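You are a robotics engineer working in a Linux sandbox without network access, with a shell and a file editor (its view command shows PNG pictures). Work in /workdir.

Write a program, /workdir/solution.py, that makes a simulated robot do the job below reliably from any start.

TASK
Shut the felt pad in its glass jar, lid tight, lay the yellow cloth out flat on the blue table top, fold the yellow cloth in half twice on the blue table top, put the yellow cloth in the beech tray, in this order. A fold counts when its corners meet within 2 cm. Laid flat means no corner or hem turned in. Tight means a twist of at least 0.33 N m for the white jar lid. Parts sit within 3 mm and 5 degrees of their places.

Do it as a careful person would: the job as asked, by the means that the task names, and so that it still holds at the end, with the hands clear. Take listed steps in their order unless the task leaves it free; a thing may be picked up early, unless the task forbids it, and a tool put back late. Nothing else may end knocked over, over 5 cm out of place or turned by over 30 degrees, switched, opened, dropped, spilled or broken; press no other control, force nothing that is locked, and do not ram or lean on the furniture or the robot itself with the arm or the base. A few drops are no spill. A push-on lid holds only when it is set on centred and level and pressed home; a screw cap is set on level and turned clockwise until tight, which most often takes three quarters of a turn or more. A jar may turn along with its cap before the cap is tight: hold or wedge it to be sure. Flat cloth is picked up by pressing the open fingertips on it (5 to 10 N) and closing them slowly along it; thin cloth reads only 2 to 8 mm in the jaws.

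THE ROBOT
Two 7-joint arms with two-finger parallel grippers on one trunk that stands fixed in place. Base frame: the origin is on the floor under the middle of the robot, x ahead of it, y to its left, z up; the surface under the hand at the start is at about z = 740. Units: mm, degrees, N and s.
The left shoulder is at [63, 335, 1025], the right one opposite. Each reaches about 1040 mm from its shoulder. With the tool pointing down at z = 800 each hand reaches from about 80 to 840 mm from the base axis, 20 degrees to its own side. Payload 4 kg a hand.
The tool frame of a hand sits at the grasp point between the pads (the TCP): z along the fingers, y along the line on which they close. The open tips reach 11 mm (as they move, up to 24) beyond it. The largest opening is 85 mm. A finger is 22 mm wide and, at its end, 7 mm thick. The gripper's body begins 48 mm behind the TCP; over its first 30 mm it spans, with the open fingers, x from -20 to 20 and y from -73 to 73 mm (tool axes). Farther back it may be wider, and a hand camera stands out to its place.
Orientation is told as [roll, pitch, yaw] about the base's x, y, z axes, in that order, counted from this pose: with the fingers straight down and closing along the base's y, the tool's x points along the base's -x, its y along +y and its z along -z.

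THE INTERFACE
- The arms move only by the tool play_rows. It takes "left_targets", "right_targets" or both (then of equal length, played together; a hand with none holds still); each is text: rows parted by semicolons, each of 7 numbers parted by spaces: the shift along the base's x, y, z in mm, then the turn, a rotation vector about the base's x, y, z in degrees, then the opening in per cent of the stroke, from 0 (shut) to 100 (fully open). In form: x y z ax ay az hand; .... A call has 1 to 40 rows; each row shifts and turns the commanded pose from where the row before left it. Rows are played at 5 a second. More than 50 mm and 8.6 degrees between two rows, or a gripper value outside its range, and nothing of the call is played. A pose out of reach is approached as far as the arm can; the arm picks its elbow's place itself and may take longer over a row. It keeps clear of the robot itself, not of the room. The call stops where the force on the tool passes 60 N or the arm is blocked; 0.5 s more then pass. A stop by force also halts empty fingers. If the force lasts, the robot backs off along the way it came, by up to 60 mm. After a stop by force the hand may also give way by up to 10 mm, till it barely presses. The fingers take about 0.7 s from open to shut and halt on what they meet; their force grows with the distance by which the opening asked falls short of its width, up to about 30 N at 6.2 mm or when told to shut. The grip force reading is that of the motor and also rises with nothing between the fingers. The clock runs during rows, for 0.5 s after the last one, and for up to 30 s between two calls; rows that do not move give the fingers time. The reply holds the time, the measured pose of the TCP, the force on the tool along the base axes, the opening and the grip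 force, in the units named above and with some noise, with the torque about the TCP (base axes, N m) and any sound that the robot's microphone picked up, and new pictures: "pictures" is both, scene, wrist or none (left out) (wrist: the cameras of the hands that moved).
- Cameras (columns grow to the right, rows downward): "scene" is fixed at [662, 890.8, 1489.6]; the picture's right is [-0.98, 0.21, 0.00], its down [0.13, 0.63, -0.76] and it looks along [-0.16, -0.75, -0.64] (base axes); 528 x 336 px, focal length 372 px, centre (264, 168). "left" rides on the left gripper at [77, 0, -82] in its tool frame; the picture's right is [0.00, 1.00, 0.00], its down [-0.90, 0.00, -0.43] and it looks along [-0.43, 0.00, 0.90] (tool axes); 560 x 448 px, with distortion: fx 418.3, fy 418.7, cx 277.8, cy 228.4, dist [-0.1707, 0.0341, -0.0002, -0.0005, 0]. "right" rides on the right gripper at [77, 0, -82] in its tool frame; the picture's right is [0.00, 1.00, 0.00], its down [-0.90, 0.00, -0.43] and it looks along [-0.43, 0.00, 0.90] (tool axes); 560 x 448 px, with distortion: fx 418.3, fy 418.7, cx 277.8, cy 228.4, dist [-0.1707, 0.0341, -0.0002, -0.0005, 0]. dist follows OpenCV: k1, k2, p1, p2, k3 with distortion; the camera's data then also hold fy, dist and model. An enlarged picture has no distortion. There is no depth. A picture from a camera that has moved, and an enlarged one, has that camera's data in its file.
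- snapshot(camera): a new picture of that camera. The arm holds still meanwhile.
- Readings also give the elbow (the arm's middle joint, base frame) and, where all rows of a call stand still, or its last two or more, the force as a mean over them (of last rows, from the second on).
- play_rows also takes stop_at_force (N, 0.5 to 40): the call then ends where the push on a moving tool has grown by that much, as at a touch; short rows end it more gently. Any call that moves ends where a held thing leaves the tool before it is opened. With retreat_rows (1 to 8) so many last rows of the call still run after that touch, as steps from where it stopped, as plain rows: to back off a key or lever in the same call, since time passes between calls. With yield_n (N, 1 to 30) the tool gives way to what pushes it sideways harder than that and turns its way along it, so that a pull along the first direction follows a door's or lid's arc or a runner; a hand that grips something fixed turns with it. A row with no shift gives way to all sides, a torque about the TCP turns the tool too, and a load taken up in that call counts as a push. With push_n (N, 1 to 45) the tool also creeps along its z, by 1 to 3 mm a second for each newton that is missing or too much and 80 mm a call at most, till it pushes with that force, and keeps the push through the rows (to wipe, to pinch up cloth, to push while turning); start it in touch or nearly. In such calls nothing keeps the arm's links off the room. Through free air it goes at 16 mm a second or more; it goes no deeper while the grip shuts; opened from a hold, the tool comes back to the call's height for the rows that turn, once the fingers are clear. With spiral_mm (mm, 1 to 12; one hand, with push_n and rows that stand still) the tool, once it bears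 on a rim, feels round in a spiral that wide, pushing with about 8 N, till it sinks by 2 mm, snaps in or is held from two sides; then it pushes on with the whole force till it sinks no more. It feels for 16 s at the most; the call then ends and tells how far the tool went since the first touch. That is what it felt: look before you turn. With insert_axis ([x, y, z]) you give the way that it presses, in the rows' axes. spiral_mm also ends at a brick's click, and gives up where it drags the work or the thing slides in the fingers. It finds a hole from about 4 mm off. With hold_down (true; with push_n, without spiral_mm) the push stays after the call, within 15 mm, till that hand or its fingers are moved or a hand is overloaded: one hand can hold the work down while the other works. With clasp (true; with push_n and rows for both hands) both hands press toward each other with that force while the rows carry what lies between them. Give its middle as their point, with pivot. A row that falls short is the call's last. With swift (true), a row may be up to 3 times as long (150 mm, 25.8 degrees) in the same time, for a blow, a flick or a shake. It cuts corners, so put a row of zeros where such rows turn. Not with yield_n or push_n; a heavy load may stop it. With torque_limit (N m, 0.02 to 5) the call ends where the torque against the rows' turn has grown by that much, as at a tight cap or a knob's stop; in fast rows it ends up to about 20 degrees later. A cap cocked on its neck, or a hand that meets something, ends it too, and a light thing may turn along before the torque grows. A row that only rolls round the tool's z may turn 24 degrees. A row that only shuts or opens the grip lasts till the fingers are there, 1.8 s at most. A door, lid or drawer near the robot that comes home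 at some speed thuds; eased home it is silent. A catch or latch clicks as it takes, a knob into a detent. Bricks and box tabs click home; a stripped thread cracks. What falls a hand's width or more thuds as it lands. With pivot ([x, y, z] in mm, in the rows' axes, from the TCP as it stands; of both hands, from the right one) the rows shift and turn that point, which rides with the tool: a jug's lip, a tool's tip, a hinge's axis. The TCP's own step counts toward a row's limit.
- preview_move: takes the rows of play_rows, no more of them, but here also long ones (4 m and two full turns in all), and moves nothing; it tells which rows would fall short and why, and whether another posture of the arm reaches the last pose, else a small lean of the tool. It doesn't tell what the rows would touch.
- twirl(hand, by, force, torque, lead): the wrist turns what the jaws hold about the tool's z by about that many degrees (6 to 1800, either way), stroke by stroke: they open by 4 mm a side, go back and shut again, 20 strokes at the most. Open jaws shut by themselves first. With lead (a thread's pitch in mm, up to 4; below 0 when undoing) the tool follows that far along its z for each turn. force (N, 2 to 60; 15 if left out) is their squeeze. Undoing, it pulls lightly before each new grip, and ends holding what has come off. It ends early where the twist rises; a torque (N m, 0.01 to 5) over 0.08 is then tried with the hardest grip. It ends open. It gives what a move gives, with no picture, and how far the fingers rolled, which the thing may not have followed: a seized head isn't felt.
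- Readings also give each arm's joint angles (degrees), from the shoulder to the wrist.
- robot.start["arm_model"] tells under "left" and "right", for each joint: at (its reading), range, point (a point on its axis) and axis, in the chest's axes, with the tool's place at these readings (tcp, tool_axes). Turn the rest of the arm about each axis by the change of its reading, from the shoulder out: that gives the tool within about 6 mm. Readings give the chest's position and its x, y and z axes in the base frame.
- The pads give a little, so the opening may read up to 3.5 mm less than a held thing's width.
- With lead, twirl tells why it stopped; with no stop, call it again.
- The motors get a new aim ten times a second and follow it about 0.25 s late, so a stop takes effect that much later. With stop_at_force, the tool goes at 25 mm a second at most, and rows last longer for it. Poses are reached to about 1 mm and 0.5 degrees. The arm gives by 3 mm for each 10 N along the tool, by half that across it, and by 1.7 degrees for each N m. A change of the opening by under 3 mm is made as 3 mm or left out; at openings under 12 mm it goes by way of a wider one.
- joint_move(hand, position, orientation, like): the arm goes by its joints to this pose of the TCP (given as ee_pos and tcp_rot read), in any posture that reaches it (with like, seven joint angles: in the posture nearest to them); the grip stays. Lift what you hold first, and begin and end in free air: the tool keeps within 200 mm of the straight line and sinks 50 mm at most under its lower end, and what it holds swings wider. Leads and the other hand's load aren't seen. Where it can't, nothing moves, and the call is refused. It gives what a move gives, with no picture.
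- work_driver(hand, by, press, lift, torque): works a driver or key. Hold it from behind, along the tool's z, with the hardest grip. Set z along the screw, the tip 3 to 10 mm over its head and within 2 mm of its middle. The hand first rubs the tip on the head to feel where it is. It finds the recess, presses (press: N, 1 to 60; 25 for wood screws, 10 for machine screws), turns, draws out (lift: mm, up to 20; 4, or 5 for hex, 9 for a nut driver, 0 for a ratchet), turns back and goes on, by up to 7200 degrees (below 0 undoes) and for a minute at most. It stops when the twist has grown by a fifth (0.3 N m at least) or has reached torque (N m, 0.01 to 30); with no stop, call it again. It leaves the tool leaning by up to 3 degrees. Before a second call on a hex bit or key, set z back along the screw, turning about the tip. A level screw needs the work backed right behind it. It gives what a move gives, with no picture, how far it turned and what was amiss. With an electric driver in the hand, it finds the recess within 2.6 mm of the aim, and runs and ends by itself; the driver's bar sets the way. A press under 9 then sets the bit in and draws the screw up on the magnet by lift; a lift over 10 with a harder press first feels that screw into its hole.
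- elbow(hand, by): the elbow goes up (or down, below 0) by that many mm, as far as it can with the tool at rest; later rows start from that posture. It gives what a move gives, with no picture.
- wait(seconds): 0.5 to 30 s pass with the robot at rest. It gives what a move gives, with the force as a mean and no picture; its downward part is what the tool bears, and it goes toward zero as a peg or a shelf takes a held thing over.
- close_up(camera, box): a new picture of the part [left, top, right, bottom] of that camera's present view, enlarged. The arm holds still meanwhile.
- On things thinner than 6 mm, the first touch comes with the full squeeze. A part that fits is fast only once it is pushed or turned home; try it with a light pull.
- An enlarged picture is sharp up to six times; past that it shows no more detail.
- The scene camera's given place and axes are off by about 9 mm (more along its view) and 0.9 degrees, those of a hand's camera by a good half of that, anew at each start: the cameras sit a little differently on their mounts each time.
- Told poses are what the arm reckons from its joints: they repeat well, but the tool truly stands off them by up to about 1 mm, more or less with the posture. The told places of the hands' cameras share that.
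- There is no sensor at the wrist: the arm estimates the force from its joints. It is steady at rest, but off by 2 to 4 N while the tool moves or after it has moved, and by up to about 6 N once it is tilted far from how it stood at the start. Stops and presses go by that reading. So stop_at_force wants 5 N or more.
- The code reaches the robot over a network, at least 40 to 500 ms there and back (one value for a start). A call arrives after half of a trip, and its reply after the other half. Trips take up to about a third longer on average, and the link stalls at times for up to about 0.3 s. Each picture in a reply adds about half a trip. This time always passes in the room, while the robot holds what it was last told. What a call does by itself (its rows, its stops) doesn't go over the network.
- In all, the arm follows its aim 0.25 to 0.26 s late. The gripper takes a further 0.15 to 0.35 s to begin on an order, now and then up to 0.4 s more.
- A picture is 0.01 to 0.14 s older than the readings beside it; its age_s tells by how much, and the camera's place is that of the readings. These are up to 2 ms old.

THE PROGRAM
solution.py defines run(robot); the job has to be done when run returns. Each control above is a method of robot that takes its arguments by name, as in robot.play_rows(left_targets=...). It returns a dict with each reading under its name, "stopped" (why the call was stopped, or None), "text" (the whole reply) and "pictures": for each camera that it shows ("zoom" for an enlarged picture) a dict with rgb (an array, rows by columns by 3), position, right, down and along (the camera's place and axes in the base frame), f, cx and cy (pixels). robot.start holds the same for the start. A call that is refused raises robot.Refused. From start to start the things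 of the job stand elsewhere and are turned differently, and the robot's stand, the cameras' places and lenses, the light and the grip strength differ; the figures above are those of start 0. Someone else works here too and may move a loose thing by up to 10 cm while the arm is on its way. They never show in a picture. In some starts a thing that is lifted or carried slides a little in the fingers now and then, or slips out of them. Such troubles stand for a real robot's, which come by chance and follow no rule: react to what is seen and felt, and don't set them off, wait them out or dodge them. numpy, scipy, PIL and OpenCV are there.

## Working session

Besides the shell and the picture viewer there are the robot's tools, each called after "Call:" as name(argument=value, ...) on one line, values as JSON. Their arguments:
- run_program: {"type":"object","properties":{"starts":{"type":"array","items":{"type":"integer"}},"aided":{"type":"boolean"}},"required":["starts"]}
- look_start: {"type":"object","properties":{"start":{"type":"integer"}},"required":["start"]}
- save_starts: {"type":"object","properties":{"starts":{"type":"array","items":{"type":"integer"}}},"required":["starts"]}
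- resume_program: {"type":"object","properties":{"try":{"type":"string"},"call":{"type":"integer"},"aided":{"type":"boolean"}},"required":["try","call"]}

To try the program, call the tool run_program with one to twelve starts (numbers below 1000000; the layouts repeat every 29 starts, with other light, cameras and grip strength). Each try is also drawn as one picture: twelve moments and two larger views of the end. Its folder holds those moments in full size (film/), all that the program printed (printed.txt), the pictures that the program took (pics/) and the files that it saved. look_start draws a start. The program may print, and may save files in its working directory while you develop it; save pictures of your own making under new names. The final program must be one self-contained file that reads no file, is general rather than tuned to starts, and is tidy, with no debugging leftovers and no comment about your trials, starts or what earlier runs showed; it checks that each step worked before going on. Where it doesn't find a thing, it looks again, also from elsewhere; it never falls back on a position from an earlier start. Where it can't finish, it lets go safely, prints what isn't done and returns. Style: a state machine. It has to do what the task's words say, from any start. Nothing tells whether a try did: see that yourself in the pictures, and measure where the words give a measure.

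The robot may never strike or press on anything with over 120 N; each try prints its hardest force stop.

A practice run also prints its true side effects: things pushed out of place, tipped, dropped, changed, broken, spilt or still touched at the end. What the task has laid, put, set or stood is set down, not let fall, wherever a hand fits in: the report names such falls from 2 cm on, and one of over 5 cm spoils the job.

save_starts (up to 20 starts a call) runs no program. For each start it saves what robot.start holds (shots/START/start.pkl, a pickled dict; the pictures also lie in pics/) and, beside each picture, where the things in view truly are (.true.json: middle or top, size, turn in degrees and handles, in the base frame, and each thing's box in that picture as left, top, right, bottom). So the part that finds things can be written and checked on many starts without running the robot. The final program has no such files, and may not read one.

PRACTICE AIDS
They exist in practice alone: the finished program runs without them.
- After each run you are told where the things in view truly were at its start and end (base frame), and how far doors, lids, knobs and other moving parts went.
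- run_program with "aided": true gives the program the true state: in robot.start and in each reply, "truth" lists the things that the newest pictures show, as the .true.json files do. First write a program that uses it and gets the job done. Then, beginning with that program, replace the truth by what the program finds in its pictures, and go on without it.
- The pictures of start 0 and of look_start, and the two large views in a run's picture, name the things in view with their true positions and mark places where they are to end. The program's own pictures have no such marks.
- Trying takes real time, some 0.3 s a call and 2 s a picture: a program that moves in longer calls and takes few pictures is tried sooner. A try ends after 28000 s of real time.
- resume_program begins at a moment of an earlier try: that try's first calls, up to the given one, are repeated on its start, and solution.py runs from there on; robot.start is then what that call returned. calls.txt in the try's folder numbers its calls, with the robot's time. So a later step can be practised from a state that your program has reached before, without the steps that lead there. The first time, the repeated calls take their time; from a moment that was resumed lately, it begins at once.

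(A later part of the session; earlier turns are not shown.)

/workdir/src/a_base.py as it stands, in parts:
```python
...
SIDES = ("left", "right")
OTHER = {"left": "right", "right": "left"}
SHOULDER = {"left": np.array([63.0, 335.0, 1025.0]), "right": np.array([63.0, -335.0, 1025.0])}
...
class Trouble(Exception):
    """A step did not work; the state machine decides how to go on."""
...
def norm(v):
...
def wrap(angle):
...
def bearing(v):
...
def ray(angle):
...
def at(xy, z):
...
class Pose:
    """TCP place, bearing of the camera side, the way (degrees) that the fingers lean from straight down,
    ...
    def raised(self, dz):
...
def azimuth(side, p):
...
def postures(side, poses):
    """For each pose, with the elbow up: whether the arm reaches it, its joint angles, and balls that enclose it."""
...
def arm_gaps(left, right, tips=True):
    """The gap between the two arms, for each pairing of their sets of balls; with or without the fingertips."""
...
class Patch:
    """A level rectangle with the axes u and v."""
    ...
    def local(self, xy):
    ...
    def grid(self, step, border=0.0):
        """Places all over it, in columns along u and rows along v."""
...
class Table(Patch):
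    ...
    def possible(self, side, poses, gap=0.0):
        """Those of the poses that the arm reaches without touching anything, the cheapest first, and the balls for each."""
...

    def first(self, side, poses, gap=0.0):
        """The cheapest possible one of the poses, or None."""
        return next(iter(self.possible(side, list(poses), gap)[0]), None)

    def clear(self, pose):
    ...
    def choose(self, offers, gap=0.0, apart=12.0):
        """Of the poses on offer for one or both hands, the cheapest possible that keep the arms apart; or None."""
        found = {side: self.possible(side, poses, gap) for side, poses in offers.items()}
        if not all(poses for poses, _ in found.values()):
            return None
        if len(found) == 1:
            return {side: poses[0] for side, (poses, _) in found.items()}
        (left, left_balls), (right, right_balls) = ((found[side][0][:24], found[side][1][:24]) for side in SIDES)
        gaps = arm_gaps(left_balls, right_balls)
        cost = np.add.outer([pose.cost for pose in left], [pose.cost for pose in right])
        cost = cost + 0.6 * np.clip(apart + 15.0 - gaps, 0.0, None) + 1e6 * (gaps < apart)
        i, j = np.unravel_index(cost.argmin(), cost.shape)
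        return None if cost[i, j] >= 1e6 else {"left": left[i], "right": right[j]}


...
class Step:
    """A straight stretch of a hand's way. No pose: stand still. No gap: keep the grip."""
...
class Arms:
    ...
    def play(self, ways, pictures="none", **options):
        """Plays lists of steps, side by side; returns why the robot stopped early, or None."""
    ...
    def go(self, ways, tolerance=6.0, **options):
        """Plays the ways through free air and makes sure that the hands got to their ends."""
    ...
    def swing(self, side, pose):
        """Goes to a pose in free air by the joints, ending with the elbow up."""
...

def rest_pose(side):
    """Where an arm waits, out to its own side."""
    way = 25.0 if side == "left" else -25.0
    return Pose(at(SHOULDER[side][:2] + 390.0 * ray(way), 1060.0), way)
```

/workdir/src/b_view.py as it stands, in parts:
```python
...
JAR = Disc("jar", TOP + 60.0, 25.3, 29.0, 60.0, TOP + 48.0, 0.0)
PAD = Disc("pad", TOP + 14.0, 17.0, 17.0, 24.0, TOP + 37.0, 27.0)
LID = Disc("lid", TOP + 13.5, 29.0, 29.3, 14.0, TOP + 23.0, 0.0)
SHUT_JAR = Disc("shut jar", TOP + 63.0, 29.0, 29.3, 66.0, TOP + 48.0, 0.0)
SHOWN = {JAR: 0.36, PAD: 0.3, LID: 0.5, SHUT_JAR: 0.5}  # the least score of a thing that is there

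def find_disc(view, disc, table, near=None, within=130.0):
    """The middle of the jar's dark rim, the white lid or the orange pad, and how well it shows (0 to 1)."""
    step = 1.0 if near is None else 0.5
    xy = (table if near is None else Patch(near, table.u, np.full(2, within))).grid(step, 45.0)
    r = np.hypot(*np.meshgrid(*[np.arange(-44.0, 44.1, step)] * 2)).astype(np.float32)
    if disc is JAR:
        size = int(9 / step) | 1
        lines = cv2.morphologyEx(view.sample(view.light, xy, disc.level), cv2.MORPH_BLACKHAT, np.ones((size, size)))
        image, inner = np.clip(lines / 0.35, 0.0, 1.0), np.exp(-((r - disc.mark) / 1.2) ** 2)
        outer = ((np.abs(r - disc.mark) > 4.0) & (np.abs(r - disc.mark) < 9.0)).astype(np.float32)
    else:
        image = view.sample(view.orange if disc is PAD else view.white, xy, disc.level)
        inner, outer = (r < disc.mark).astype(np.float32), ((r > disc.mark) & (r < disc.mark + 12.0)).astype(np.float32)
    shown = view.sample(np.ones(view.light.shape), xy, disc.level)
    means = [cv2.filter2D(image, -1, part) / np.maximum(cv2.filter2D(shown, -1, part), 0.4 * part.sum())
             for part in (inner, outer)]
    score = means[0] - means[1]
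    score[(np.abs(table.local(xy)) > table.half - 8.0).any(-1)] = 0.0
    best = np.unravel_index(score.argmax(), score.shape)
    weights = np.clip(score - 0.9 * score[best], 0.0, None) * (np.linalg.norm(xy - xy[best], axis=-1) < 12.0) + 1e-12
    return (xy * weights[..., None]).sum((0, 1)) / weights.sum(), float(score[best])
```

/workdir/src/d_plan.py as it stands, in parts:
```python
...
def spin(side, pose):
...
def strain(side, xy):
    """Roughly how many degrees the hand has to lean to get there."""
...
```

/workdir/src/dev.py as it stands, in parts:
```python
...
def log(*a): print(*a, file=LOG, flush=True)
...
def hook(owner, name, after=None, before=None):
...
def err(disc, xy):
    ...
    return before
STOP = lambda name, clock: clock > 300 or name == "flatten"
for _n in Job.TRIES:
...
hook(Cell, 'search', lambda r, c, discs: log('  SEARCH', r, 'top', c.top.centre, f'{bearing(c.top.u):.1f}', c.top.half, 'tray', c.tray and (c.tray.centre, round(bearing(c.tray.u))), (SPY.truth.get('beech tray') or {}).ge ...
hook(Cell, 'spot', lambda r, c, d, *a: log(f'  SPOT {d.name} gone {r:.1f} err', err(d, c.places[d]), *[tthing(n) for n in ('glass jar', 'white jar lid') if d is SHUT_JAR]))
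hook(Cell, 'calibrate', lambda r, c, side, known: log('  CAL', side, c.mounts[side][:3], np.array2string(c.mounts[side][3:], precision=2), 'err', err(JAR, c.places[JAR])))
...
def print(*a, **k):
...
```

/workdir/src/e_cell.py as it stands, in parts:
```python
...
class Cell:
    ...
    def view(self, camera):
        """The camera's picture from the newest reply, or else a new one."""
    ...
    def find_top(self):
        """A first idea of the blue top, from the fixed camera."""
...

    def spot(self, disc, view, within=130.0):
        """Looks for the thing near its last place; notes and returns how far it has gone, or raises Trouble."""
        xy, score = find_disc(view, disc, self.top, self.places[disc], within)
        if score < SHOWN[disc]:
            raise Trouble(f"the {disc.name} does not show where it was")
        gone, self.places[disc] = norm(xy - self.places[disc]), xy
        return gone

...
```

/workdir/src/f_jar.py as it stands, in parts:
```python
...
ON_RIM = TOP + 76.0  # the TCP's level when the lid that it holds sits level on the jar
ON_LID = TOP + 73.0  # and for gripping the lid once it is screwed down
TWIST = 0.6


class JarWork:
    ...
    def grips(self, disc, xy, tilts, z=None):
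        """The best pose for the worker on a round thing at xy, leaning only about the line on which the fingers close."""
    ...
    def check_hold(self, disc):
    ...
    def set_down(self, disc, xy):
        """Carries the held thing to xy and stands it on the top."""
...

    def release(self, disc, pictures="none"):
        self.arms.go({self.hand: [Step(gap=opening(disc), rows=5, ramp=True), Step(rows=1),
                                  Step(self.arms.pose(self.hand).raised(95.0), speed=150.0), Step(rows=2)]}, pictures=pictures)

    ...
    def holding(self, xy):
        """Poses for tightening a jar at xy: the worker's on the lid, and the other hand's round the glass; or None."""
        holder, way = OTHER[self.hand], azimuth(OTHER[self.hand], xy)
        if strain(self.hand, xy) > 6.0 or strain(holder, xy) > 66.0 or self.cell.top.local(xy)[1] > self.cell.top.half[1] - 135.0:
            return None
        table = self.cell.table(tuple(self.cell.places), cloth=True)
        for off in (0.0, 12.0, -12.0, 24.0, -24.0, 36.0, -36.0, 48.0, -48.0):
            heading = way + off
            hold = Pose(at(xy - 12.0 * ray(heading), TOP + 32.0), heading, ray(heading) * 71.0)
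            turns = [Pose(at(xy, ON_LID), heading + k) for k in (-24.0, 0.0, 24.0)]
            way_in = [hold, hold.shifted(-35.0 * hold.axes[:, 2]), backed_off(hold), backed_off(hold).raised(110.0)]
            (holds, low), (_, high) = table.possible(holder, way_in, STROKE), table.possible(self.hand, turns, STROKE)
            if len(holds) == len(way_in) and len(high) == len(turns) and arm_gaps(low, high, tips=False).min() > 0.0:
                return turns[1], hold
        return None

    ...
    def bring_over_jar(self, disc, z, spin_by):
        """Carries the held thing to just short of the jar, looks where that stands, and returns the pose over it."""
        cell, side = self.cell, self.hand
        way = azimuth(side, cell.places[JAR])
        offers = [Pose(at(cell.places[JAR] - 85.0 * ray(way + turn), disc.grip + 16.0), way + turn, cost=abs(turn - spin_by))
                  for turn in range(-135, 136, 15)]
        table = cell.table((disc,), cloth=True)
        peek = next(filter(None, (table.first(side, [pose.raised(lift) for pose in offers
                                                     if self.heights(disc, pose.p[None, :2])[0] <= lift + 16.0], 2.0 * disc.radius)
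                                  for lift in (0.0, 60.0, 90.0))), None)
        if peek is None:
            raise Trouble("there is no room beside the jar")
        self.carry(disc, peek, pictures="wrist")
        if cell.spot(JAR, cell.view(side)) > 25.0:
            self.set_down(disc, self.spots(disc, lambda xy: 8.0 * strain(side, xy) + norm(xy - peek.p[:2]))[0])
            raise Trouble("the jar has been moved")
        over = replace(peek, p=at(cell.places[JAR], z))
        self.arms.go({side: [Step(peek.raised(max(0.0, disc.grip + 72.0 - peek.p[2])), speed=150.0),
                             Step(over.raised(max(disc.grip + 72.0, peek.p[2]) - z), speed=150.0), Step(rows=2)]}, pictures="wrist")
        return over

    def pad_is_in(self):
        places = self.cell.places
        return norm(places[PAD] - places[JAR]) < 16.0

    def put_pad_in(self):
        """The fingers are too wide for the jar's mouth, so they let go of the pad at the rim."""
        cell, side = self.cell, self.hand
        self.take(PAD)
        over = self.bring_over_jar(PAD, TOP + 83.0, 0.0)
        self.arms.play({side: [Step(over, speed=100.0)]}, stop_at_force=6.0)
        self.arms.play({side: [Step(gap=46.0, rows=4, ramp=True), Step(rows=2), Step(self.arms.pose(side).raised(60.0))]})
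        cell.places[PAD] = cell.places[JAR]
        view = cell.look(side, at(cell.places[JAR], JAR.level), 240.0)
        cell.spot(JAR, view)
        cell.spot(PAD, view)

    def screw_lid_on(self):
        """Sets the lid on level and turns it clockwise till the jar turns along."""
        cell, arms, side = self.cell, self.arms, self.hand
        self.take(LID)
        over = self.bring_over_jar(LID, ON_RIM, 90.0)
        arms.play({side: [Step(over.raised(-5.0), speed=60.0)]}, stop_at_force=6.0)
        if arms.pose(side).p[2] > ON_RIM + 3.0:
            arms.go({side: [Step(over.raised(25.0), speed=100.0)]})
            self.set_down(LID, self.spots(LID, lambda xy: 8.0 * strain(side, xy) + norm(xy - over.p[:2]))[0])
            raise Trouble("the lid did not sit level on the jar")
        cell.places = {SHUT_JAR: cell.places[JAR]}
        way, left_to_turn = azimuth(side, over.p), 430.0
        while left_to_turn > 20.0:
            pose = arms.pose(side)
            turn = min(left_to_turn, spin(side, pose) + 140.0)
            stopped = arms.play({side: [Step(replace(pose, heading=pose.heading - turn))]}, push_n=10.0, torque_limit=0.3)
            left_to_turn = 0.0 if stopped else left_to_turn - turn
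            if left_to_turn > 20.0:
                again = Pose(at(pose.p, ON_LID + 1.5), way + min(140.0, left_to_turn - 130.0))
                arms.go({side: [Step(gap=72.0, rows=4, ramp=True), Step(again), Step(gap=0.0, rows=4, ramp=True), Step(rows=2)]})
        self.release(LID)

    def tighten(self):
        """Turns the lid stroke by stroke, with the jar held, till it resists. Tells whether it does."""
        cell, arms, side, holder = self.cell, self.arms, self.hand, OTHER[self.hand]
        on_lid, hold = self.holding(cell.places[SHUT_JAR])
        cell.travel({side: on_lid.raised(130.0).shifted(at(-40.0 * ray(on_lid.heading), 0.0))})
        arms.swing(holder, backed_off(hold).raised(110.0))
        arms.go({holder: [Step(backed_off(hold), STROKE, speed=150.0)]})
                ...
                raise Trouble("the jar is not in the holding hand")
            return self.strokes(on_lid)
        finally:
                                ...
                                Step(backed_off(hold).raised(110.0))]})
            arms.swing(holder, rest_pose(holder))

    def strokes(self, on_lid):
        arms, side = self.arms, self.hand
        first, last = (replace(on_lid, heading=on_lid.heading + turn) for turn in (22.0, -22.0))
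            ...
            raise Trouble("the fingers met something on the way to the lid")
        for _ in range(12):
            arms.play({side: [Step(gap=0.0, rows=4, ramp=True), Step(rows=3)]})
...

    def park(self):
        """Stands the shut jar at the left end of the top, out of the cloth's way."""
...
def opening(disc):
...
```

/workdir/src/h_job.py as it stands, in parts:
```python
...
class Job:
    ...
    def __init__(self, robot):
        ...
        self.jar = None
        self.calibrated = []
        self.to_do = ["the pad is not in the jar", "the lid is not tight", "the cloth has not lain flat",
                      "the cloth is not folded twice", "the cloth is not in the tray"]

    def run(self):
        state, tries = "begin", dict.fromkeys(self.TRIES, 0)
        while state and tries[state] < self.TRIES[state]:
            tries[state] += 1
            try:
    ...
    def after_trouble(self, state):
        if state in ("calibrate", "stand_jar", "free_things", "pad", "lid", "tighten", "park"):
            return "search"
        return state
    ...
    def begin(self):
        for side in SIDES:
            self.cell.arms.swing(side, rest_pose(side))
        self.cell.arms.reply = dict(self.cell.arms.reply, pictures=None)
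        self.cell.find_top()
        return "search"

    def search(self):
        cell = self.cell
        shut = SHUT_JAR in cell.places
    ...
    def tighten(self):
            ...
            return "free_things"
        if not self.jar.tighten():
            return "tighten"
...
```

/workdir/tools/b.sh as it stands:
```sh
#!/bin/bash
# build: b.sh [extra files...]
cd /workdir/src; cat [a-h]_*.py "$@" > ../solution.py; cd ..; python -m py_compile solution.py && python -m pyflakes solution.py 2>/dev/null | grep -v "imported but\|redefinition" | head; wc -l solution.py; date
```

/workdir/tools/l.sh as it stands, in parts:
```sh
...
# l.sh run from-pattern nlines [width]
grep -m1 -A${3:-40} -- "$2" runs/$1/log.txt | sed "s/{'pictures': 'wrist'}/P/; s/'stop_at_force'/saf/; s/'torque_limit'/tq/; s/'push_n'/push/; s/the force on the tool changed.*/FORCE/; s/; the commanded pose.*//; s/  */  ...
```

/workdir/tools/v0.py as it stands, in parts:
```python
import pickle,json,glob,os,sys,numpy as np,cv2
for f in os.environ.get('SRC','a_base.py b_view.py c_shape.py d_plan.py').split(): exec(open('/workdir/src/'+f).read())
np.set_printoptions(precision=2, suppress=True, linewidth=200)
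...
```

```bash
cd /workdir; for s in 0 14 11 7; do echo == $s; grep -E "SPOT|CAL|bring_over_jar<screw|screw_lid_on<lid \{'stop|PRINT|take<screw_lid_on  " runs/019_start$s/log.txt | sed "s/{'pictures': 'wrist'}/P/; s/  */ /g; s/\[ /[/g; s/ F\[.*//" | cut -c1-130; done
```

```text
== 0
 CAL left [2.8 -5.1 3.3] [0.04 -0.37 -0.22] err [-1.4 1. ]
 CAL right [1.6 0.6 5.8] [0.14 0.18 0.12] err [-0.6 0.5]
 SPOT pad gone 3.2 err [-3. 1.]
 SPOT pad gone 92.5 err [0.3 1.7]
 SPOT pad gone 3.6 err [-3.3 1.7]
 SPOT pad gone 2.3 err [-5.5 2.2]
 SPOT jar gone 1.3 err [-1.6 1.3]
 SPOT jar gone 0.3 err [-1.6 1. ]
 SPOT pad gone 3.1 err [-0.7 0.3]
 SPOT lid gone 5.5 err [-1.2 0.5]
 SPOT lid gone 1.7 err [-2.9 0.2]
[34] 121.8s 7r take<screw_lid_on |l [561.5 424.6 763.3] h10 l[0 0]
 SPOT jar gone 1.3 err [-2.6 0.1]
[36] 129.9s 7r bring_over_jar<screw_lid_on P |l [450. 191.4 834.9] h70 l[0 0]
[37] 132.0s 2r screw_lid_on<lid {'stop_at_force': 6.0} |l [451.1 191.6 819.9] h70 l[0 0]
PRINT lid: the lid did not sit level on the jar
 SPOT lid gone 1.1 err [-1.9 0.8]
 SPOT lid gone 0.5 err [-2.3 0.5]
[52] 179.0s 7r take<screw_lid_on |l [495. 273.7 763.3] h22 l[0 0]
 SPOT jar gone 0.6 err [-2.4 0.5]
[54] 185.8s 7r bring_over_jar<screw_lid_on P |l [450.5 191.7 835.7] h70 l[0 0]
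[55] 187.7s 3r screw_lid_on<lid {'stop_at_force': 6.0} |l [451.1 191.2 820.7] h70 l[0 0]
PRINT lid: the lid did not sit level on the jar
 SPOT lid gone 1.0 err [-2.2 0.3]
 SPOT lid gone 0.4 err [-2.4 0.6]
[70] 233.5s 7r take<screw_lid_on |l [485.8 271.6 763.2] h37 l[0 0]
 SPOT jar gone 0.7 err [-1.9 0.6]
[72] 240.1s 7r bring_over_jar<screw_lid_on P |l [449.4 192.7 835.6] h70 l[0 0]
[73] 241.9s 3r screw_lid_on<lid {'stop_at_force': 6.0} |l [449.4 192. 823.1] h70 l[0 0]
PRINT lid: the lid did not sit level on the jar
 SPOT lid gone 1.0 err [-2.2 0.7]
 SPOT lid gone 0.5 err [-2.7 0.5]
[88] 288.3s 7r take<screw_lid_on |l [486.7 271.8 763.3] h37 l[0 0]
 SPOT jar gone 0.6 err [-1.8 0.2]
[90] 295.0s 7r bring_over_jar<screw_lid_on P |l [449.4 192. 835.6] h70 l[0 0]
[91] 297.1s 3r screw_lid_on<lid {'stop_at_force': 6.0} |l [450.1 192.3 817. ] h70 l[0 0]
== 14
 CAL left [-3. 1.1 1.7] [0.38 0.44 0.09] err [1. 0.6]
 CAL right [1.1 -2.9 -3.5] [0.31 -0. 0.03] err [0.5 0.9]
 SPOT pad gone 5.0 err [-0.4 0.6]
 SPOT pad gone 1.8 err [-2.2 1. ]
 SPOT jar gone 1.5 err [1.9 0.4]
 SPOT jar gone 0.7 err [1.2 0.2]
 SPOT pad gone 2.1 err [1. -0.7]
 SPOT lid gone 8.3 err [0.5 0.1]
 SPOT lid gone 0.1 err [0.4 0.1]
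 SPOT lid gone 0.5 err [0.3 -0.4]
[33] 122.1s 7r take<screw_lid_on |l [620.4 305.3 763.4] h-3 l[0 0]
 SPOT jar gone 0.8 err [1.8 0.8]
[35] 129.6s 7r bring_over_jar<screw_lid_on P |l [725.5 261.8 834. ] h54 l[0 0]
[36] 131.7s 2r screw_lid_on<lid {'stop_at_force': 6.0} |l [727. 261.3 823.5] h53 l[0 0]
PRINT lid: the lid did not sit level on the jar
 SPOT lid gone 1.6 err [0.5 0.3]
 SPOT lid gone 0.4 err [0.5 -0.1]
[51] 182.7s 7r take<screw_lid_on |l [642.8 297. 763.6] h-4 l[0 0]
 SPOT jar gone 1.7 err [1.7 0.8]
[53] 190.0s 7r bring_over_jar<screw_lid_on P |l [726.2 261.7 834.8] h54 l[0 0]
[54] 192.5s 2r screw_lid_on<lid {'stop_at_force': 6.0} |l [725.4 261.7 817. ] h54 l[0 0]
 SPOT shut jar gone 5.1 err [0.6 0.3] jar [730.0, 263.0, 770.0] yaw 21.0 tilt 0 lid [730.0, 263.0, 796.0] yaw 109.0 tilt 0
== 11
 CAL right [-2. -0.5 2.5] [0.01 -0.07 -0.16] err [-0.6 0.6]
 CAL left [2.1 2.3 4.1] [-0.21 0.09 -0.08] err [-0.7 0.6]
 SPOT pad gone 3.5 err [-2.1 0.1]
 SPOT pad gone 2.1 err [-4.2 -0.2]
 SPOT jar gone 0.3 err [-0.6 0.4]
 SPOT jar gone 0.3 err [-0.7 0.6]
 SPOT pad gone 2.3 err [-0.3 0. ]
 SPOT lid gone 2.9 err [-0.6 0.3]
 SPOT lid gone 0.5 err [-0.5 -0.1]
[31] 109.6s 7r take<screw_lid_on |r [637.5 -447.8 763.6] h-11 l[0 0]
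 SPOT jar gone 0.1 err [-0.7 0.8]
[33] 117.6s 7r bring_over_jar<screw_lid_on P |r [519.1 -342.1 835.2] h89 l[0 0]
[34] 119.5s 3r screw_lid_on<lid {'stop_at_force': 6.0} |r [519.4 -342.3 823.5] h89 l[0 0]
PRINT lid: the lid did not sit level on the jar
 SPOT lid gone 2.1 err [-0.4 0.1]
 SPOT lid gone 0.3 err [-0.1 0.2]
[47] 160.3s 7r take<screw_lid_on |r [606.6 -366. 763.7] h-3 l[0 0]
 SPOT jar gone 2.8 err [-0.9 0.6]
[49] 168.2s 7r bring_over_jar<screw_lid_on P |r [519.5 -341.7 835.8] h90 l[0 0]
[50] 170.3s 3r screw_lid_on<lid {'stop_at_force': 6.0} |r [519. -342.4 817.1] h90 l[0 0]
 SPOT shut jar gone 4.7 err [-0.5 0.7] jar [517.0, -347.0, 770.0] yaw -142.0 tilt 0 lid [517.0, -347.0, 796.0] yaw 76.0 tilt 0
== 7
 CAL left [-1.5 0.6 -3.7] [-0.01 -0.07 0.12] err [0.3 1.3]
 CAL right [-4.4 -3. 6.6] [0.04 -0.02 0.13] err [-0. 0.2]
 SPOT pad gone 2.1 err [0.8 -1. ]
 SPOT pad gone 1.2 err [1.6 -1.8]
 SPOT pad gone 1.7 err [-1.3 0.6]
 SPOT pad gone 1.4 err [-2.6 0.2]
 SPOT jar gone 1.2 err [1.2 0.2]
 SPOT jar gone 89.5 err [90.7 1.4]
 SPOT pad gone 2.0 err [0.2 0.5]
 SPOT pad gone 7.6 err [-7.4 1.4]
 SPOT pad gone 8.8 err [-15.1 1.6]
 SPOT pad gone 8.3 err [-5. 1.2]
 SPOT pad gone 1.3 err [-6.2 1.3]
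 SPOT pad gone 9.4 err [-15.6 2.4]
 SPOT pad gone 11.1 err [-4.5 1.7]
PRINT pad: the pad does not keep still
 SPOT lid gone 0.9 err [0.2 1. ]
 SPOT lid gone 0.5 err [0.4 0.5]
[52] 182.9s 7r take<screw_lid_on |l [493.5 299.4 763.2] h-5 l[0 0]
 SPOT jar gone 0.9 err [0.2 0.7]
[54] 190.7s 7r bring_over_jar<screw_lid_on P |l [377.9 300.9 834.7] h84 l[0 0]
[55] 192.9s 2r screw_lid_on<lid {'stop_at_force': 6.0} |l [378.1 300.7 816.2] h84 l[0 0]
 SPOT shut jar gone 1.1 err [-1. 0.4] jar [380.0, 301.0, 770.0] yaw 117.0 tilt 0 lid [380.0, 301.0, 796.0] yaw -48.0 tilt 0
PRINT tighten: stopped in row 6 (right hand): the held thing left the tool; the commanded pose is now the measured one
```

```bash
cd /workdir; grep -B7 "PRINT" runs/019_start10/log.txt | head -24 | sed "s/{'pictures': 'wrist'}/P/; s/  */ /g; s/\[ /[/g" | cut -c1-420; grep -B12 "PRINT tighten" runs/019_start7/log.txt | sed "s/{'pictures': 'wrist'}/P/; s/  */ /g; s/\[ /[/g" | cut -c1-220
```

```text
[19] 66.3s 6r travel<calibrate |l [415.8 499.4 1059.8] h25 l[0 0] F[0.7 1.7 -1.6] Mz-0.08 gap 85.2/0
[20] 72.0s 24r travel<calibrate P |r [268.8 392.1 1168.7] h72 l[-8 40] F[-0.1 0. -0.4] Mz-0.03 gap 85.2/0
[21] 75.0s 10r travel<calibrate P |r [333.3 371.6 1169.1] h72 l[30 28] F[-1.3 0.5 0.4] Mz-0.24 gap 85.2/0
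[22] 77.1s 12r travel<calibrate P |r [313.4 421.7 1046.5] h45 l[27 28] F[-0.9 0.7 0. ] Mz-0.19 gap 85.2/0
 ! right hand out of reach, approached as far as the arm can: row 5 (row 5: the arm would meet the other arm; short by 19.0 mm and 4.0 degrees)
[23] 78.2s 5r travel<calibrate P |r [313.8 422.1 1046.5] h45 l[27 28] F[-0.8 1.5 0.4] Mz-0.2 gap 85.2/0
 ! right hand out of reach, approached as far as the arm can: row 1 (row 1: the arm would meet the other arm; short by 37.0 mm and 7.0 degrees)
PRINT calibrate: a hand fell short of its aim
--
[29] 100.2s 7r travel<calibrate |l [416.6 499.2 1060. ] h25 l[0 0] F[1.9 0.6 -2.3] Mz-0.05 gap 85.2/0
[30] 106.6s 24r travel<calibrate P |r [268.4 393.7 1169.3] h71 l[-7 41] F[-0.3 0. 0.5] Mz0.05 gap 85.2/0
[31] 109.6s 10r travel<calibrate P |r [334. 373.2 1169.3] h72 l[30 28] F[-0.4 1.2 1.3] Mz-0.24 gap 85.2/0
[32] 111.6s 12r travel<calibrate P |r [314.9 422.6 1050.5] h46 l[27 28] F[-0.6 1. 1.2] Mz-0.08 gap 85.2/0
 ! right hand out of reach, approached as far as the arm can: row 5 (row 5: the arm would meet the other arm; short by 24.0 mm and 5.0 degrees)
[33] 112.8s 5r travel<calibrate P |r [315.1 422.4 1051. ] h47 l[27 28] F[-0.6 1. 1.3] Mz-0.07 gap 85.2/0
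 ! right hand out of reach, approached as far as the arm can: row 1 (row 1: the arm would meet the other arm; short by 38.0 mm and 7.0 degrees)
PRINT calibrate: a hand fell short of its aim
--
[39] 134.4s 7r travel<calibrate |l [415.8 500. 1060.6] h25 l[0 0] F[-1.2 0.3 -0.5] Mz-0.06 gap 85.2/0
[40] 140.1s 24r travel<calibrate P |r [269.3 394.4 1168.6] h72 l[-8 41] F[1. 0.1 0.5] Mz0.13 gap 85.2/0
[41] 145.0s 10r travel<calibrate P |r [334.1 374.2 1169.9] h72 l[31 28] F[-1.1 -0.4 1.5] Mz-0.13 gap 85.2/0
[42] 147.3s 12r travel<calibrate P |r [315.3 420.8 1055.2] h47 l[27 28] F[-0.9 0.8 0.6] Mz-0.18 gap 85.2/0
 ! right hand out of reach, approached as far as the arm can: row 5 (row 5: the arm would meet the other arm; short by 28.0 mm and 6.0 degrees)
[43] 148.4s 5r travel<calibrate P |r [315.3 421. 1055.2] h47 l[27 28] F[-0.9 0.6 0.7] Mz-0.13 gap 85.2/0
[92] 313.3s 7r strokes<tighten |l [379.7 301.7 813.9] h98 l[0 0] F[-1.1 0.2 1.2] Mz-0.11 gap 58.4/27
[93] 314.6s 14r strokes<tighten {'torque_limit': 0.6} |l [380.3 302.8 814. ] h96 l[0 0] F[-2.5 2.9 -0.6] Mz-0.19 gap 58.4/28
 ! stopped in row 3 (left hand): the torque grew by the amount asked; the commanded pose is now the measured one
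[94] 316.7s 5r strokes<tighten |l [378.5 300.6 813.2] h99 l[0 0] F[-2.1 -1.9 -1.7] Mz0.18 gap 74.4/0
[95] 319.8s 7r strokes<tighten |l [380. 301.1 813.8] h98 l[0 0] F[0. 0.5 -0.2] Mz0.02 gap 58.0/28
[96] 321.8s 14r strokes<tighten {'torque_limit': 0.6} |l [381.4 303.8 813.8] h88 l[1 0] F[-1.4 2. -2.8] Mz-0.26 gap 58.0/28
 ! stopped in row 5 (left hand): the torque grew by the amount asked; the commanded pose is now the measured one
[97] 324.2s 6r strokes<tighten |l [379. 300.1 813.3] h98 l[0 0] F[-2.6 0.6 -0.9] Mz0.1 gap 74.0/0
 ! stopped in row 6 (right hand): the held thing left the tool; the commanded pose is now the measured one
[98] 327.2s 9r tighten<tighten |l [378.8 302.2 943.2] h76 l[0 0] F[-2.9 0.2 -1.5] Mz0.19 gap 82.8/0
[99] 332.1s 13r tighten<tighten |r [359.7 224.7 905.1] h76 l[17 69] F[-5. -0.9 2.4] Mz-0.61 gap 84.8/0
[100] 340.3s joint_move swing<tighten |r [416.1 -499.6 1060.5] h-25 l[0 0] F[0.8 -0.1 0. ] Mz-0.09 gap 84.8/0
PRINT tighten: stopped in row 6 (right hand): the held thing left the tool; the commanded pose is now the measured one
```

```bash
cd /workdir; cat > tools/pp.py <<'E'
# pp.py run callno... -> prints the picture files taken by these calls (by order of picture-taking calls)
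import sys,glob,os,re,json,numpy as np
def table(run):
    d=f'/workdir/runs/{run}'; files=sorted(glob.glob(d+'/pics/*.png')); groups={}
    for f in files: groups.setdefault(int(os.path.basename(f)[:3]),[]).append(f)
    keys=[k for k in sorted(groups) if k>0]
    calls=[int(m[1]) for l in open(d+'/log.txt') for m in [re.match(r'\[(\d+)\].*(snapshot|close_up|\'pictures\')',l)] if m and 'REFUSED' not in l]
    return dict(zip(calls,[groups[k] for k in keys]))
if __name__=='__main__':
    t=table(sys.argv[1]); print(' '.join(f for c in sys.argv[2:] for f in t[int(c)]))
E
grep -n -B3 "gone 89.5" runs/019_start7/log.txt | cut -c1-100; python tools/mont.py out/m.png 3 480 $(python tools/pp.py 019_start7 34 37 54) $(python tools/pp.py 019_start0 21 36) $(python tools/pp.py 019_start11 33)
```

```text
48-[33] 125.6s 2r put_pad_in<pad {'stop_at_force': 6.0} |l [382.2 299.5 823.2] h-37 l[0 0] F[-2.8 -1
49-[34] 129.1s 8r put_pad_in<pad  |l [382.3 299.7 883.6] h-37 l[0 0] F[-2.9  0.2 -1.7] Mz-0.01 gap 4
50-[35] 132.6s 9r travel<look {'pictures': 'wrist'} |l [332.7 304.7 939.1] h-6 l[17 -2] F[-1.7 -0.8 
51:  SPOT jar gone 89.5 err [90.7  1.4]Traceback (most recent call last):
  File "/workdir/tools/pp.py", line 10, in <module>
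    t=table(sys.argv[1]); print(' '.join(f for c in sys.argv[2:] for f in t[int(c)]))
                                ~~~~~~~~^^^^^^^^^^^^^^^^^^^^^^^^^^^^^^^^^^^^^^^^^^^^
  File "/workdir/tools/pp.py", line 10, in <genexpr>
    t=table(sys.argv[1]); print(' '.join(f for c in sys.argv[2:] for f in t[int(c)]))
                                                                          ~^^^^^^^^
KeyError: 34
```

View /workdir/out/m.png

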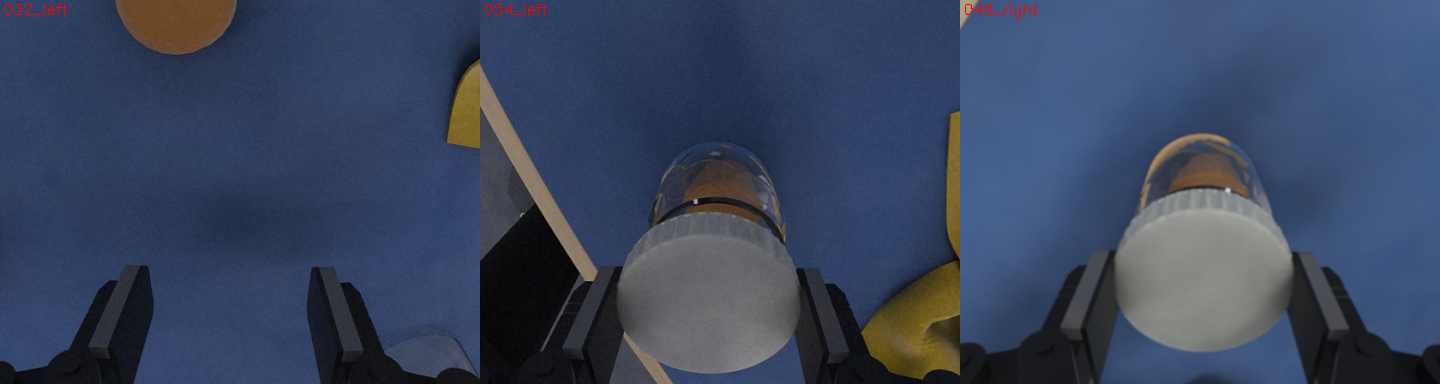

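```bash
cd /workdir; python tools/mont.py out/m.png 3 480 $(python tools/pp.py 019_start7 32 35) $(python tools/pp.py 019_start11 26); python tools/pp.py 019_start7 32 35;  grep -n "bring_over_jar<put" runs/019_*/log.txt | cut -c1-130
```

```text
/workdir/runs/019_start7/pics/049_left.png /workdir/runs/019_start7/pics/053_left.png
runs/019_start0/log.txt:41:[27] 103.7s 7r bring_over_jar<put_pad_in {'pictures': 'wrist'} |l [451.3 192.2 848.3] h-20 l[0 0] F[1.6
runs/019_start11/log.txt:36:[24] 91.8s 7r bring_over_jar<put_pad_in {'pictures': 'wrist'} |r [ 519.7 -342.4  848.8] h-1 l[0 0] F[-
runs/019_start14/log.txt:37:[25] 100.6s 7r bring_over_jar<put_pad_in {'pictures': 'wrist'} |l [725.2 261.  849.4] h24 l[0 0] F[-1.
runs/019_start2/log.txt:41:[27] 91.0s 7r bring_over_jar<put_pad_in {'pictures': 'wrist'} |l [614.2 188.1 848.2] h-15 l[0 0] F[-1.8
runs/019_start7/log.txt:47:[32] 123.4s 7r bring_over_jar<put_pad_in {'pictures': 'wrist'} |l [382.5 298.9 848.7] h-37 l[0 0] F[-1.Traceback (most recent call last):
  File "/workdir/tools/pp.py", line 10, in <module>
    t=table(sys.argv[1]); print(' '.join(f for c in sys.argv[2:] for f in t[int(c)]))
                                ~~~~~~~~^^^^^^^^^^^^^^^^^^^^^^^^^^^^^^^^^^^^^^^^^^^^
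  File "/workdir/tools/pp.py", line 10, in <genexpr>
    t=table(sys.argv[1]); print(' '.join(f for c in sys.argv[2:] for f in t[int(c)]))
                                                                          ~^^^^^^^^
KeyError: 26
```

View /workdir/out/m.png

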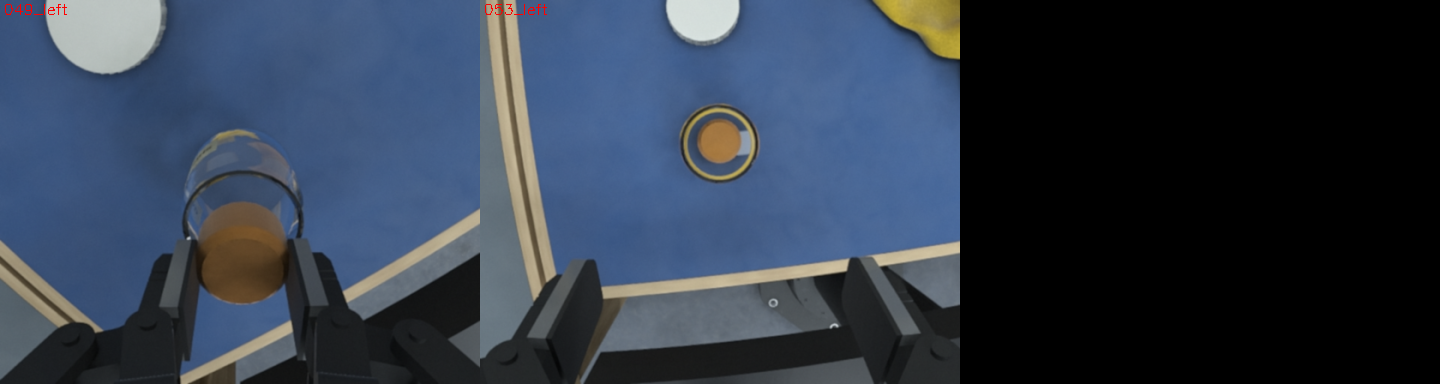

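```bash
cd /workdir; cat > tools/ed.py <<'E'
def sub(f, old, new, count=1):
    p='/workdir/src/'+f; s=open(p).read()
    assert old in s, (f, old[:70])
    assert count!=1 or s.count(old)==1, (f,'ambiguous',old[:70])
    open(p,'w').write(s.replace(old,new))
def between(f, a, b, new):
    p='/workdir/src/'+f; s=open(p).read()
    i=s.index(a); j=s.index(b,i) if b else len(s)
    open(p,'w').write(s[:i]+new+s[j:])
E
python - <<'E'
import sys; sys.path.insert(0,'/workdir/tools')
from ed import *
sub('b_view.py','def find_disc(view, disc, table, near=None, within=130.0):\n    """The middle of the jar\'s dark rim, the white lid or the orange pad, and how well it shows (0 to 1)."""',
 'def find_disc(view, disc, table, near=None, within=130.0, least=1.0):\n    """The middle of the jar\'s dark rim, the white lid or the orange pad, and how well it shows (0 to 1).\n    The part `least` of it has to be in the picture."""')
sub('b_view.py','0.4 * part.sum())','least * part.sum())')
sub('b_view.py','(table if near is None else Patch(near, table.u, np.full(2, within))).grid(step, 45.0)','area.grid(step, 45.0)')
sub('b_view.py','    step = 1.0 if near is None else 0.5\n','    step, area = (1.0, table) if near is None else (0.5, Patch(near, table.u, np.full(2, within)))\n')
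sub('b_view.py','    score[(np.abs(table.local(xy)) > table.half - 8.0).any(-1)] = 0.0\n','    score[(np.abs(table.local(xy)) > table.half - 8.0).any(-1) | (np.abs(area.local(xy)) > area.half).any(-1)] = 0.0\n')
sub('e_cell.py','def spot(self, disc, view, within=130.0):','def spot(self, disc, view, within=130.0, least=1.0):')
sub('e_cell.py','self.places[disc], within)\n','self.places[disc], within, least)\n')
# rest poses
between('a_base.py','\n\ndef rest_pose(side):',None,'')
sub('a_base.py','''    def first(self, side, poses, gap=0.0):
        """The cheapest possible one of the poses, or None."""
        return next(iter(self.possible(side, list(poses), gap)[0]), None)
''','''    def rest(self, side):
        """Where an arm waits, out to its own side."""
        out = 1.0 if side == "left" else -1.0
        way = out * (25.0 + 1.3 * max(0.0, out * bearing(self.v)))
        return Pose(at(SHOULDER[side][:2] + 390.0 * ray(way), 1060.0), way)

    def first(self, side, poses, gap=0.0):
        """The cheapest possible one of the poses, with the other arm at rest; or None."""
        poses, balls = self.possible(side, list(poses), gap)
        resting = postures(OTHER[side], [self.rest(OTHER[side])])[2]
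        return next((pose for pose, arm in zip(poses, balls) if arm_gaps(arm[None], resting)[0, 0] > 30.0), None)
''')
sub('a_base.py','''        found = {side: self.possible(side, poses, gap) for side, poses in offers.items()}
        if not all(poses for poses, _ in found.values()):
            return None
        if len(found) == 1:
            return {side: poses[0] for side, (poses, _) in found.items()}
''','''        if len(offers) == 1:
            found = {side: self.first(side, poses, gap) for side, poses in offers.items()}
            return found if all(found.values()) else None
        found = {side: self.possible(side, poses, gap) for side, poses in offers.items()}
        if not all(poses for poses, _ in found.values()):
            return None
''')
sub('e_cell.py','rest_pose(side)','self.top.rest(side)',2)
sub('f_jar.py','rest_pose(holder)','cell.top.rest(holder)')
between('h_job.py','        for side in SIDES:\n            self.cell.arms.swing','        return "search"','''        self.cell.find_top()
        for side in sorted(SIDES, key=lambda side: -abs(self.cell.top.rest(side).heading)):
            self.cell.arms.swing(side, self.cell.top.rest(side))
        self.cell.find_top()
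''')
# jar
sub('f_jar.py','''        if cell.spot(JAR, cell.view(side)) > 25.0:
            self.set_down(disc, self.spots(disc, lambda xy: 8.0 * strain(side, xy) + norm(xy - peek.p[:2]))[0])
            raise Trouble("the jar has been moved")
''','''        xy, score = find_disc(cell.view(side), JAR, cell.top, cell.places[JAR], 22.0, least=0.4)
        if score < SHOWN[JAR]:
            self.give_up(disc, "the jar is not where it was")
        cell.places[JAR] = xy
''')
sub('f_jar.py','''    def pad_is_in(self):''','''    def give_up(self, disc, why):
        """Stands the held thing on the top again, well away from the jar."""
        side, jar = self.hand, self.cell.places[JAR]
        self.cell.places[disc] = self.arms.pose(side).p[:2]
        spots = self.spots(disc, lambda xy: 8.0 * strain(side, xy) + 2.0 * max(0.0, 165.0 - norm(xy - jar)))
        self.set_down(disc, next(xy for xy in spots if self.grips(disc, xy, (0.0,))))
        raise Trouble(why)

    def pad_is_in(self):''')
sub('f_jar.py','''        self.arms.play({side: [Step(over, speed=100.0)]}, stop_at_force=6.0)
        self.arms.play({side: [Step(gap=46.0''','''        if find_disc(cell.view(side), JAR, cell.top, cell.places[JAR], 4.0)[1] < 0.4 * SHOWN[JAR]:
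            self.give_up(PAD, "the jar is not under the pad")
        self.arms.play({side: [Step(over, speed=100.0)]}, stop_at_force=6.0)
        self.arms.play({side: [Step(gap=46.0''')
between('f_jar.py','        arms.play({side: [Step(over.raised(-5.0)','        self.release(LID)','''        touched = arms.play({side: [Step(over.raised(-5.0), speed=60.0)]}, stop_at_force=6.0)
        if arms.pose(side).p[2] > ON_RIM + 2.0:
            arms.play({side: [Step(rows=3)]}, push_n=8.0, spiral_mm=4.0)
        if not touched or arms.pose(side).p[2] > ON_RIM + 2.5:
            arms.go({side: [Step(over.raised(25.0), speed=100.0)]})
            self.give_up(LID, "the lid did not sit level on the jar")
        cell.places = {SHUT_JAR: cell.places[JAR]}
        way, left_to_turn = azimuth(side, over.p), 430.0
        while left_to_turn > 20.0:
            pose = arms.pose(side)
            turn = min(left_to_turn, spin(side, pose) + 140.0)
            stopped = arms.play({side: [Step(replace(pose, heading=pose.heading - turn))]}, push_n=10.0, torque_limit=0.45)
            left_to_turn = 0.0 if stopped else left_to_turn - turn
            if left_to_turn > 20.0:
                again = Pose(at(arms.pose(side).p, ON_LID + 1.0), way + min(140.0, left_to_turn - 130.0))
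                arms.play({side: [Step(gap=74.0, rows=4, ramp=True), Step(rows=1)]})
                arms.go({side: [Step(again), Step(gap=0.0, rows=4, ramp=True), Step(rows=2)]})
''')
sub('f_jar.py','''        self.arms.go({self.hand: [Step(gap=opening(disc), rows=5, ramp=True), Step(rows=1),
                                  Step(self.arms.pose(self.hand).raised(95.0), speed=150.0), Step(rows=2)]}, pictures=pictures)''',
'''        self.arms.play({self.hand: [Step(gap=opening(disc), rows=5, ramp=True), Step(rows=1),
                                    Step(self.arms.pose(self.hand).raised(95.0), speed=150.0)]})''')
sub('f_jar.py','def release(self, disc, pictures="none"):','def release(self, disc):')
sub('f_jar.py','xy - 12.0 * ray(heading)','xy - 6.0 * ray(heading)')
between('f_jar.py','        for _ in range(12):','    def park(self):','''        firm = 0
        for _ in range(14):
            arms.play({side: [Step(gap=0.0, rows=4, ramp=True), Step(rows=3)]})
            self.check_hold(LID)
            stopped = arms.play({side: [Step(last, rows=14)]}, torque_limit=twist) or ""
            firm = firm + 1 if "torque" in stopped and abs(wrap(arms.pose(side).heading - first.heading)) < 14.0 else 0
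            if firm == 2:
                return True
            arms.go({side: [Step(gap=74.0, rows=4, ramp=True), Step(rows=1), Step(first)]})
        return False

''')
sub('f_jar.py','def strokes(self, on_lid):\n','def strokes(self, on_lid, twist):\n        """The lid is tight when two strokes in a row meet this twist at once."""\n')
sub('f_jar.py','return self.strokes(on_lid)','return self.strokes(on_lid, twist)')
sub('f_jar.py','def tighten(self):','def tighten(self, twist):')
sub('f_jar.py','TWIST = 0.6\n','')
sub('h_job.py','self.jar.tighten()','self.jar.tighten(0.6 if self.tries["tighten"] < 3 else 0.48)')
sub('h_job.py','''        state, tries = "begin", dict.fromkeys(self.TRIES, 0)
        while state and tries[state] < self.TRIES[state]:
            tries[state] += 1''','''        state = "begin"
        while state and self.tries[state] < self.TRIES[state]:
            self.tries[state] += 1''')
sub('h_job.py','        self.calibrated = []\n','        self.calibrated = []\n        self.tries = dict.fromkeys(self.TRIES, 0)\n')
sub('dev.py','clock > 300 or name == "flatten"','clock > 420')
sub('dev.py',"hook(Cell, 'spot', lambda r, c, d, *a:","hook(globals(), 'find_disc', lambda r, v, d, t, near=None, within=130., least=1.: within < 30 and log(f'  DISC {d.name} within {within} score {r[1]:.2f} err', err(d, r[0])))\nhook(Cell, 'spot', lambda r, c, d, *a:")
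E
tools/b.sh dev.py
```

```text
1832 solution.py
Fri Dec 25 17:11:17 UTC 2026
```

Call:
run_program(starts=[0,14,10,11], aided=true)

```text
start 0: the program ran to its end; ended at 444 s after 124 calls; force stops 0; side effects: none; picture: runs/020_start0/film.png
truly, at the start (base frame, mm): glass jar middle [453.0, 191.0, 770.0], turned -68.0 degrees; felt pad middle [549.0, 279.0, 752.0], turned -8.0 degrees; white jar lid middle [563.0, 424.0, 747.0], turned -176.0 degrees; yellow cloth middle [593.0, 35.0, 763.0], its own corners [[574.0, 23.0, 741.0], [547.0, -93.0, 741.0], [671.0, 83.0, 741.0], [580.0, 193.0, 741.0]], 27% lying open; cloth tray top [573.0, -310.0, 746.0], turned -62.0 degrees; beech tray middle [573.0, -310.0, 757.0], turned -62.0 degrees
truly, at the end (base frame, mm): glass jar middle [395.0, 473.0, 770.0], turned -139.0 degrees; white jar lid middle [395.0, 473.0, 796.0], turned 173.0 degrees; yellow cloth middle [563.0, 136.0, 743.0], its own corners [[748.0, -34.0, 742.0], [395.0, -35.0, 741.0], [387.0, 228.0, 741.0], [631.0, 229.0, 741.0]], 76% lying open; blue table top top [600.0, 10.0, 740.0], turned 90.0 degrees; cloth tray top [573.0, -310.0, 746.0], turned -62.0 degrees; beech tray middle [573.0, -310.0, 757.0], turned -62.0 degrees

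start 14: the program ran to its end; ended at 434 s after 114 calls; force stops 0; side effects: buff cloth is still touched; picture: runs/020_start14/film.png
truly, at the start (base frame, mm): glass jar middle [724.0, 261.0, 770.0], turned 117.0 degrees; felt pad middle [502.0, 148.0, 752.0], turned -169.0 degrees; white jar lid middle [620.0, 305.0, 747.0], turned 122.0 degrees; yellow cloth middle [693.0, 32.0, 761.0], its own corners [[663.0, 40.0, 741.0], [612.0, -66.0, 741.0], [771.0, 5.0, 741.0], [724.0, 128.0, 741.0]], 26% lying open; blue table top top [700.0, 10.0, 740.0], turned 90.0 degrees; cloth tray top [737.0, -285.0, 746.0], turned -83.0 degrees; beech tray middle [737.0, -285.0, 757.0], turned -83.0 degrees
truly, at the end (base frame, mm): glass jar middle [502.0, 476.0, 770.0], turned 39.0 degrees; white jar lid middle [502.0, 476.0, 796.0], turned 103.0 degrees; yellow cloth middle [634.0, 165.0, 763.0], its own corners [[655.0, -29.0, 855.0], [635.0, 221.0, 743.0], [608.0, 264.0, 749.0], [697.0, 291.0, 741.0]], 29% lying open; blue table top top [700.0, 10.0, 740.0], turned 90.0 degrees; cloth tray top [737.0, -285.0, 746.0], turned -83.0 degrees; beech tray middle [737.0, -285.0, 757.0], turned -83.0 degrees
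flatten: the cloth is not where it was
flatten: the cloth is not where it was
flatten: the cloth is not where it was

start 10: the program ran to its end; ended at 337 s after 96 calls; force stops 0; side effects: none; picture: runs/020_start10/film.png
truly, at the start (base frame, mm): glass jar middle [376.0, 822.0, 770.0], turned 17.0 degrees; felt pad middle [342.0, 448.0, 752.0], turned -150.0 degrees; white jar lid middle [282.0, 733.0, 747.0], turned -102.0 degrees; yellow cloth middle [511.0, 524.0, 763.0], its own corners [[494.0, 505.0, 741.0], [559.0, 387.0, 741.0], [627.0, 573.0, 741.0], [461.0, 667.0, 741.0]], 26% lying open; blue table top top [559.0, 502.0, 740.0], turned 135.0 degrees; cloth tray top [730.0, 332.0, 746.0], turned -76.0 degrees; short maple divider middle [-125.0, 783.0, 769.0], turned -45.0 degrees
truly, at the end (base frame, mm): glass jar middle [372.0, 598.0, 770.0], turned -111.0 degrees; white jar lid middle [372.0, 598.0, 796.0], turned -166.0 degrees; yellow cloth middle [511.0, 524.0, 763.0], its own corners [[494.0, 505.0, 741.0], [559.0, 387.0, 741.0], [627.0, 573.0, 741.0], [461.0, 667.0, 741.0]], 26% lying open; blue table top top [559.0, 502.0, 740.0], turned 135.0 degrees; cloth tray top [730.0, 332.0, 746.0], turned -76.0 degrees
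park: the shut jar does not show where it was
park: the shut jar does not show where it was
park: the shut jar does not show where it was
park: the shut jar does not show where it was
Not done: the cloth has not lain flat; the cloth is not folded twice; the cloth is not in the tray

start 11: the program ran to its end; ended at 443 s after 126 calls; force stops 0; side effects: none; picture: runs/020_start11/film.png
truly, at the start (base frame, mm): glass jar middle [520.0, -343.0, 770.0], turned -46.0 degrees; felt pad middle [613.0, -231.0, 752.0], turned 45.0 degrees; white jar lid middle [638.0, -448.0, 747.0], turned 46.0 degrees; yellow cloth middle [412.0, -560.0, 766.0], its own corners [[394.0, -544.0, 741.0], [275.0, -571.0, 741.0], [464.0, -671.0, 741.0], [557.0, -535.0, 741.0]], 21% lying open; blue table top top [431.0, -559.0, 740.0], turned 45.0 degrees; cloth tray top [186.0, -709.0, 746.0], turned -120.0 degrees; short maple divider middle [712.0, 125.0, 769.0], turned -135.0 degrees; short maple divider middle [733.0, 146.0, 769.0], turned -135.0 degrees; beech tray middle [186.0, -709.0, 757.0], turned -120.0 degrees
truly, at the end (base frame, mm): glass jar middle [621.0, -98.0, 770.0], turned -67.0 degrees; white jar lid middle [621.0, -98.0, 796.0], turned 121.0 degrees; yellow cloth middle [466.0, -377.0, 750.0], its own corners [[370.0, -592.0, 757.0], [537.0, -414.0, 741.0], [457.0, -276.0, 741.0], [378.0, -396.0, 764.0]], 44% lying open; blue table top top [431.0, -559.0, 740.0], turned 45.0 degrees; cloth tray top [186.0, -709.0, 746.0], turned -120.0 degrees; short maple divider middle [712.0, 125.0, 769.0], turned -135.0 degrees
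```

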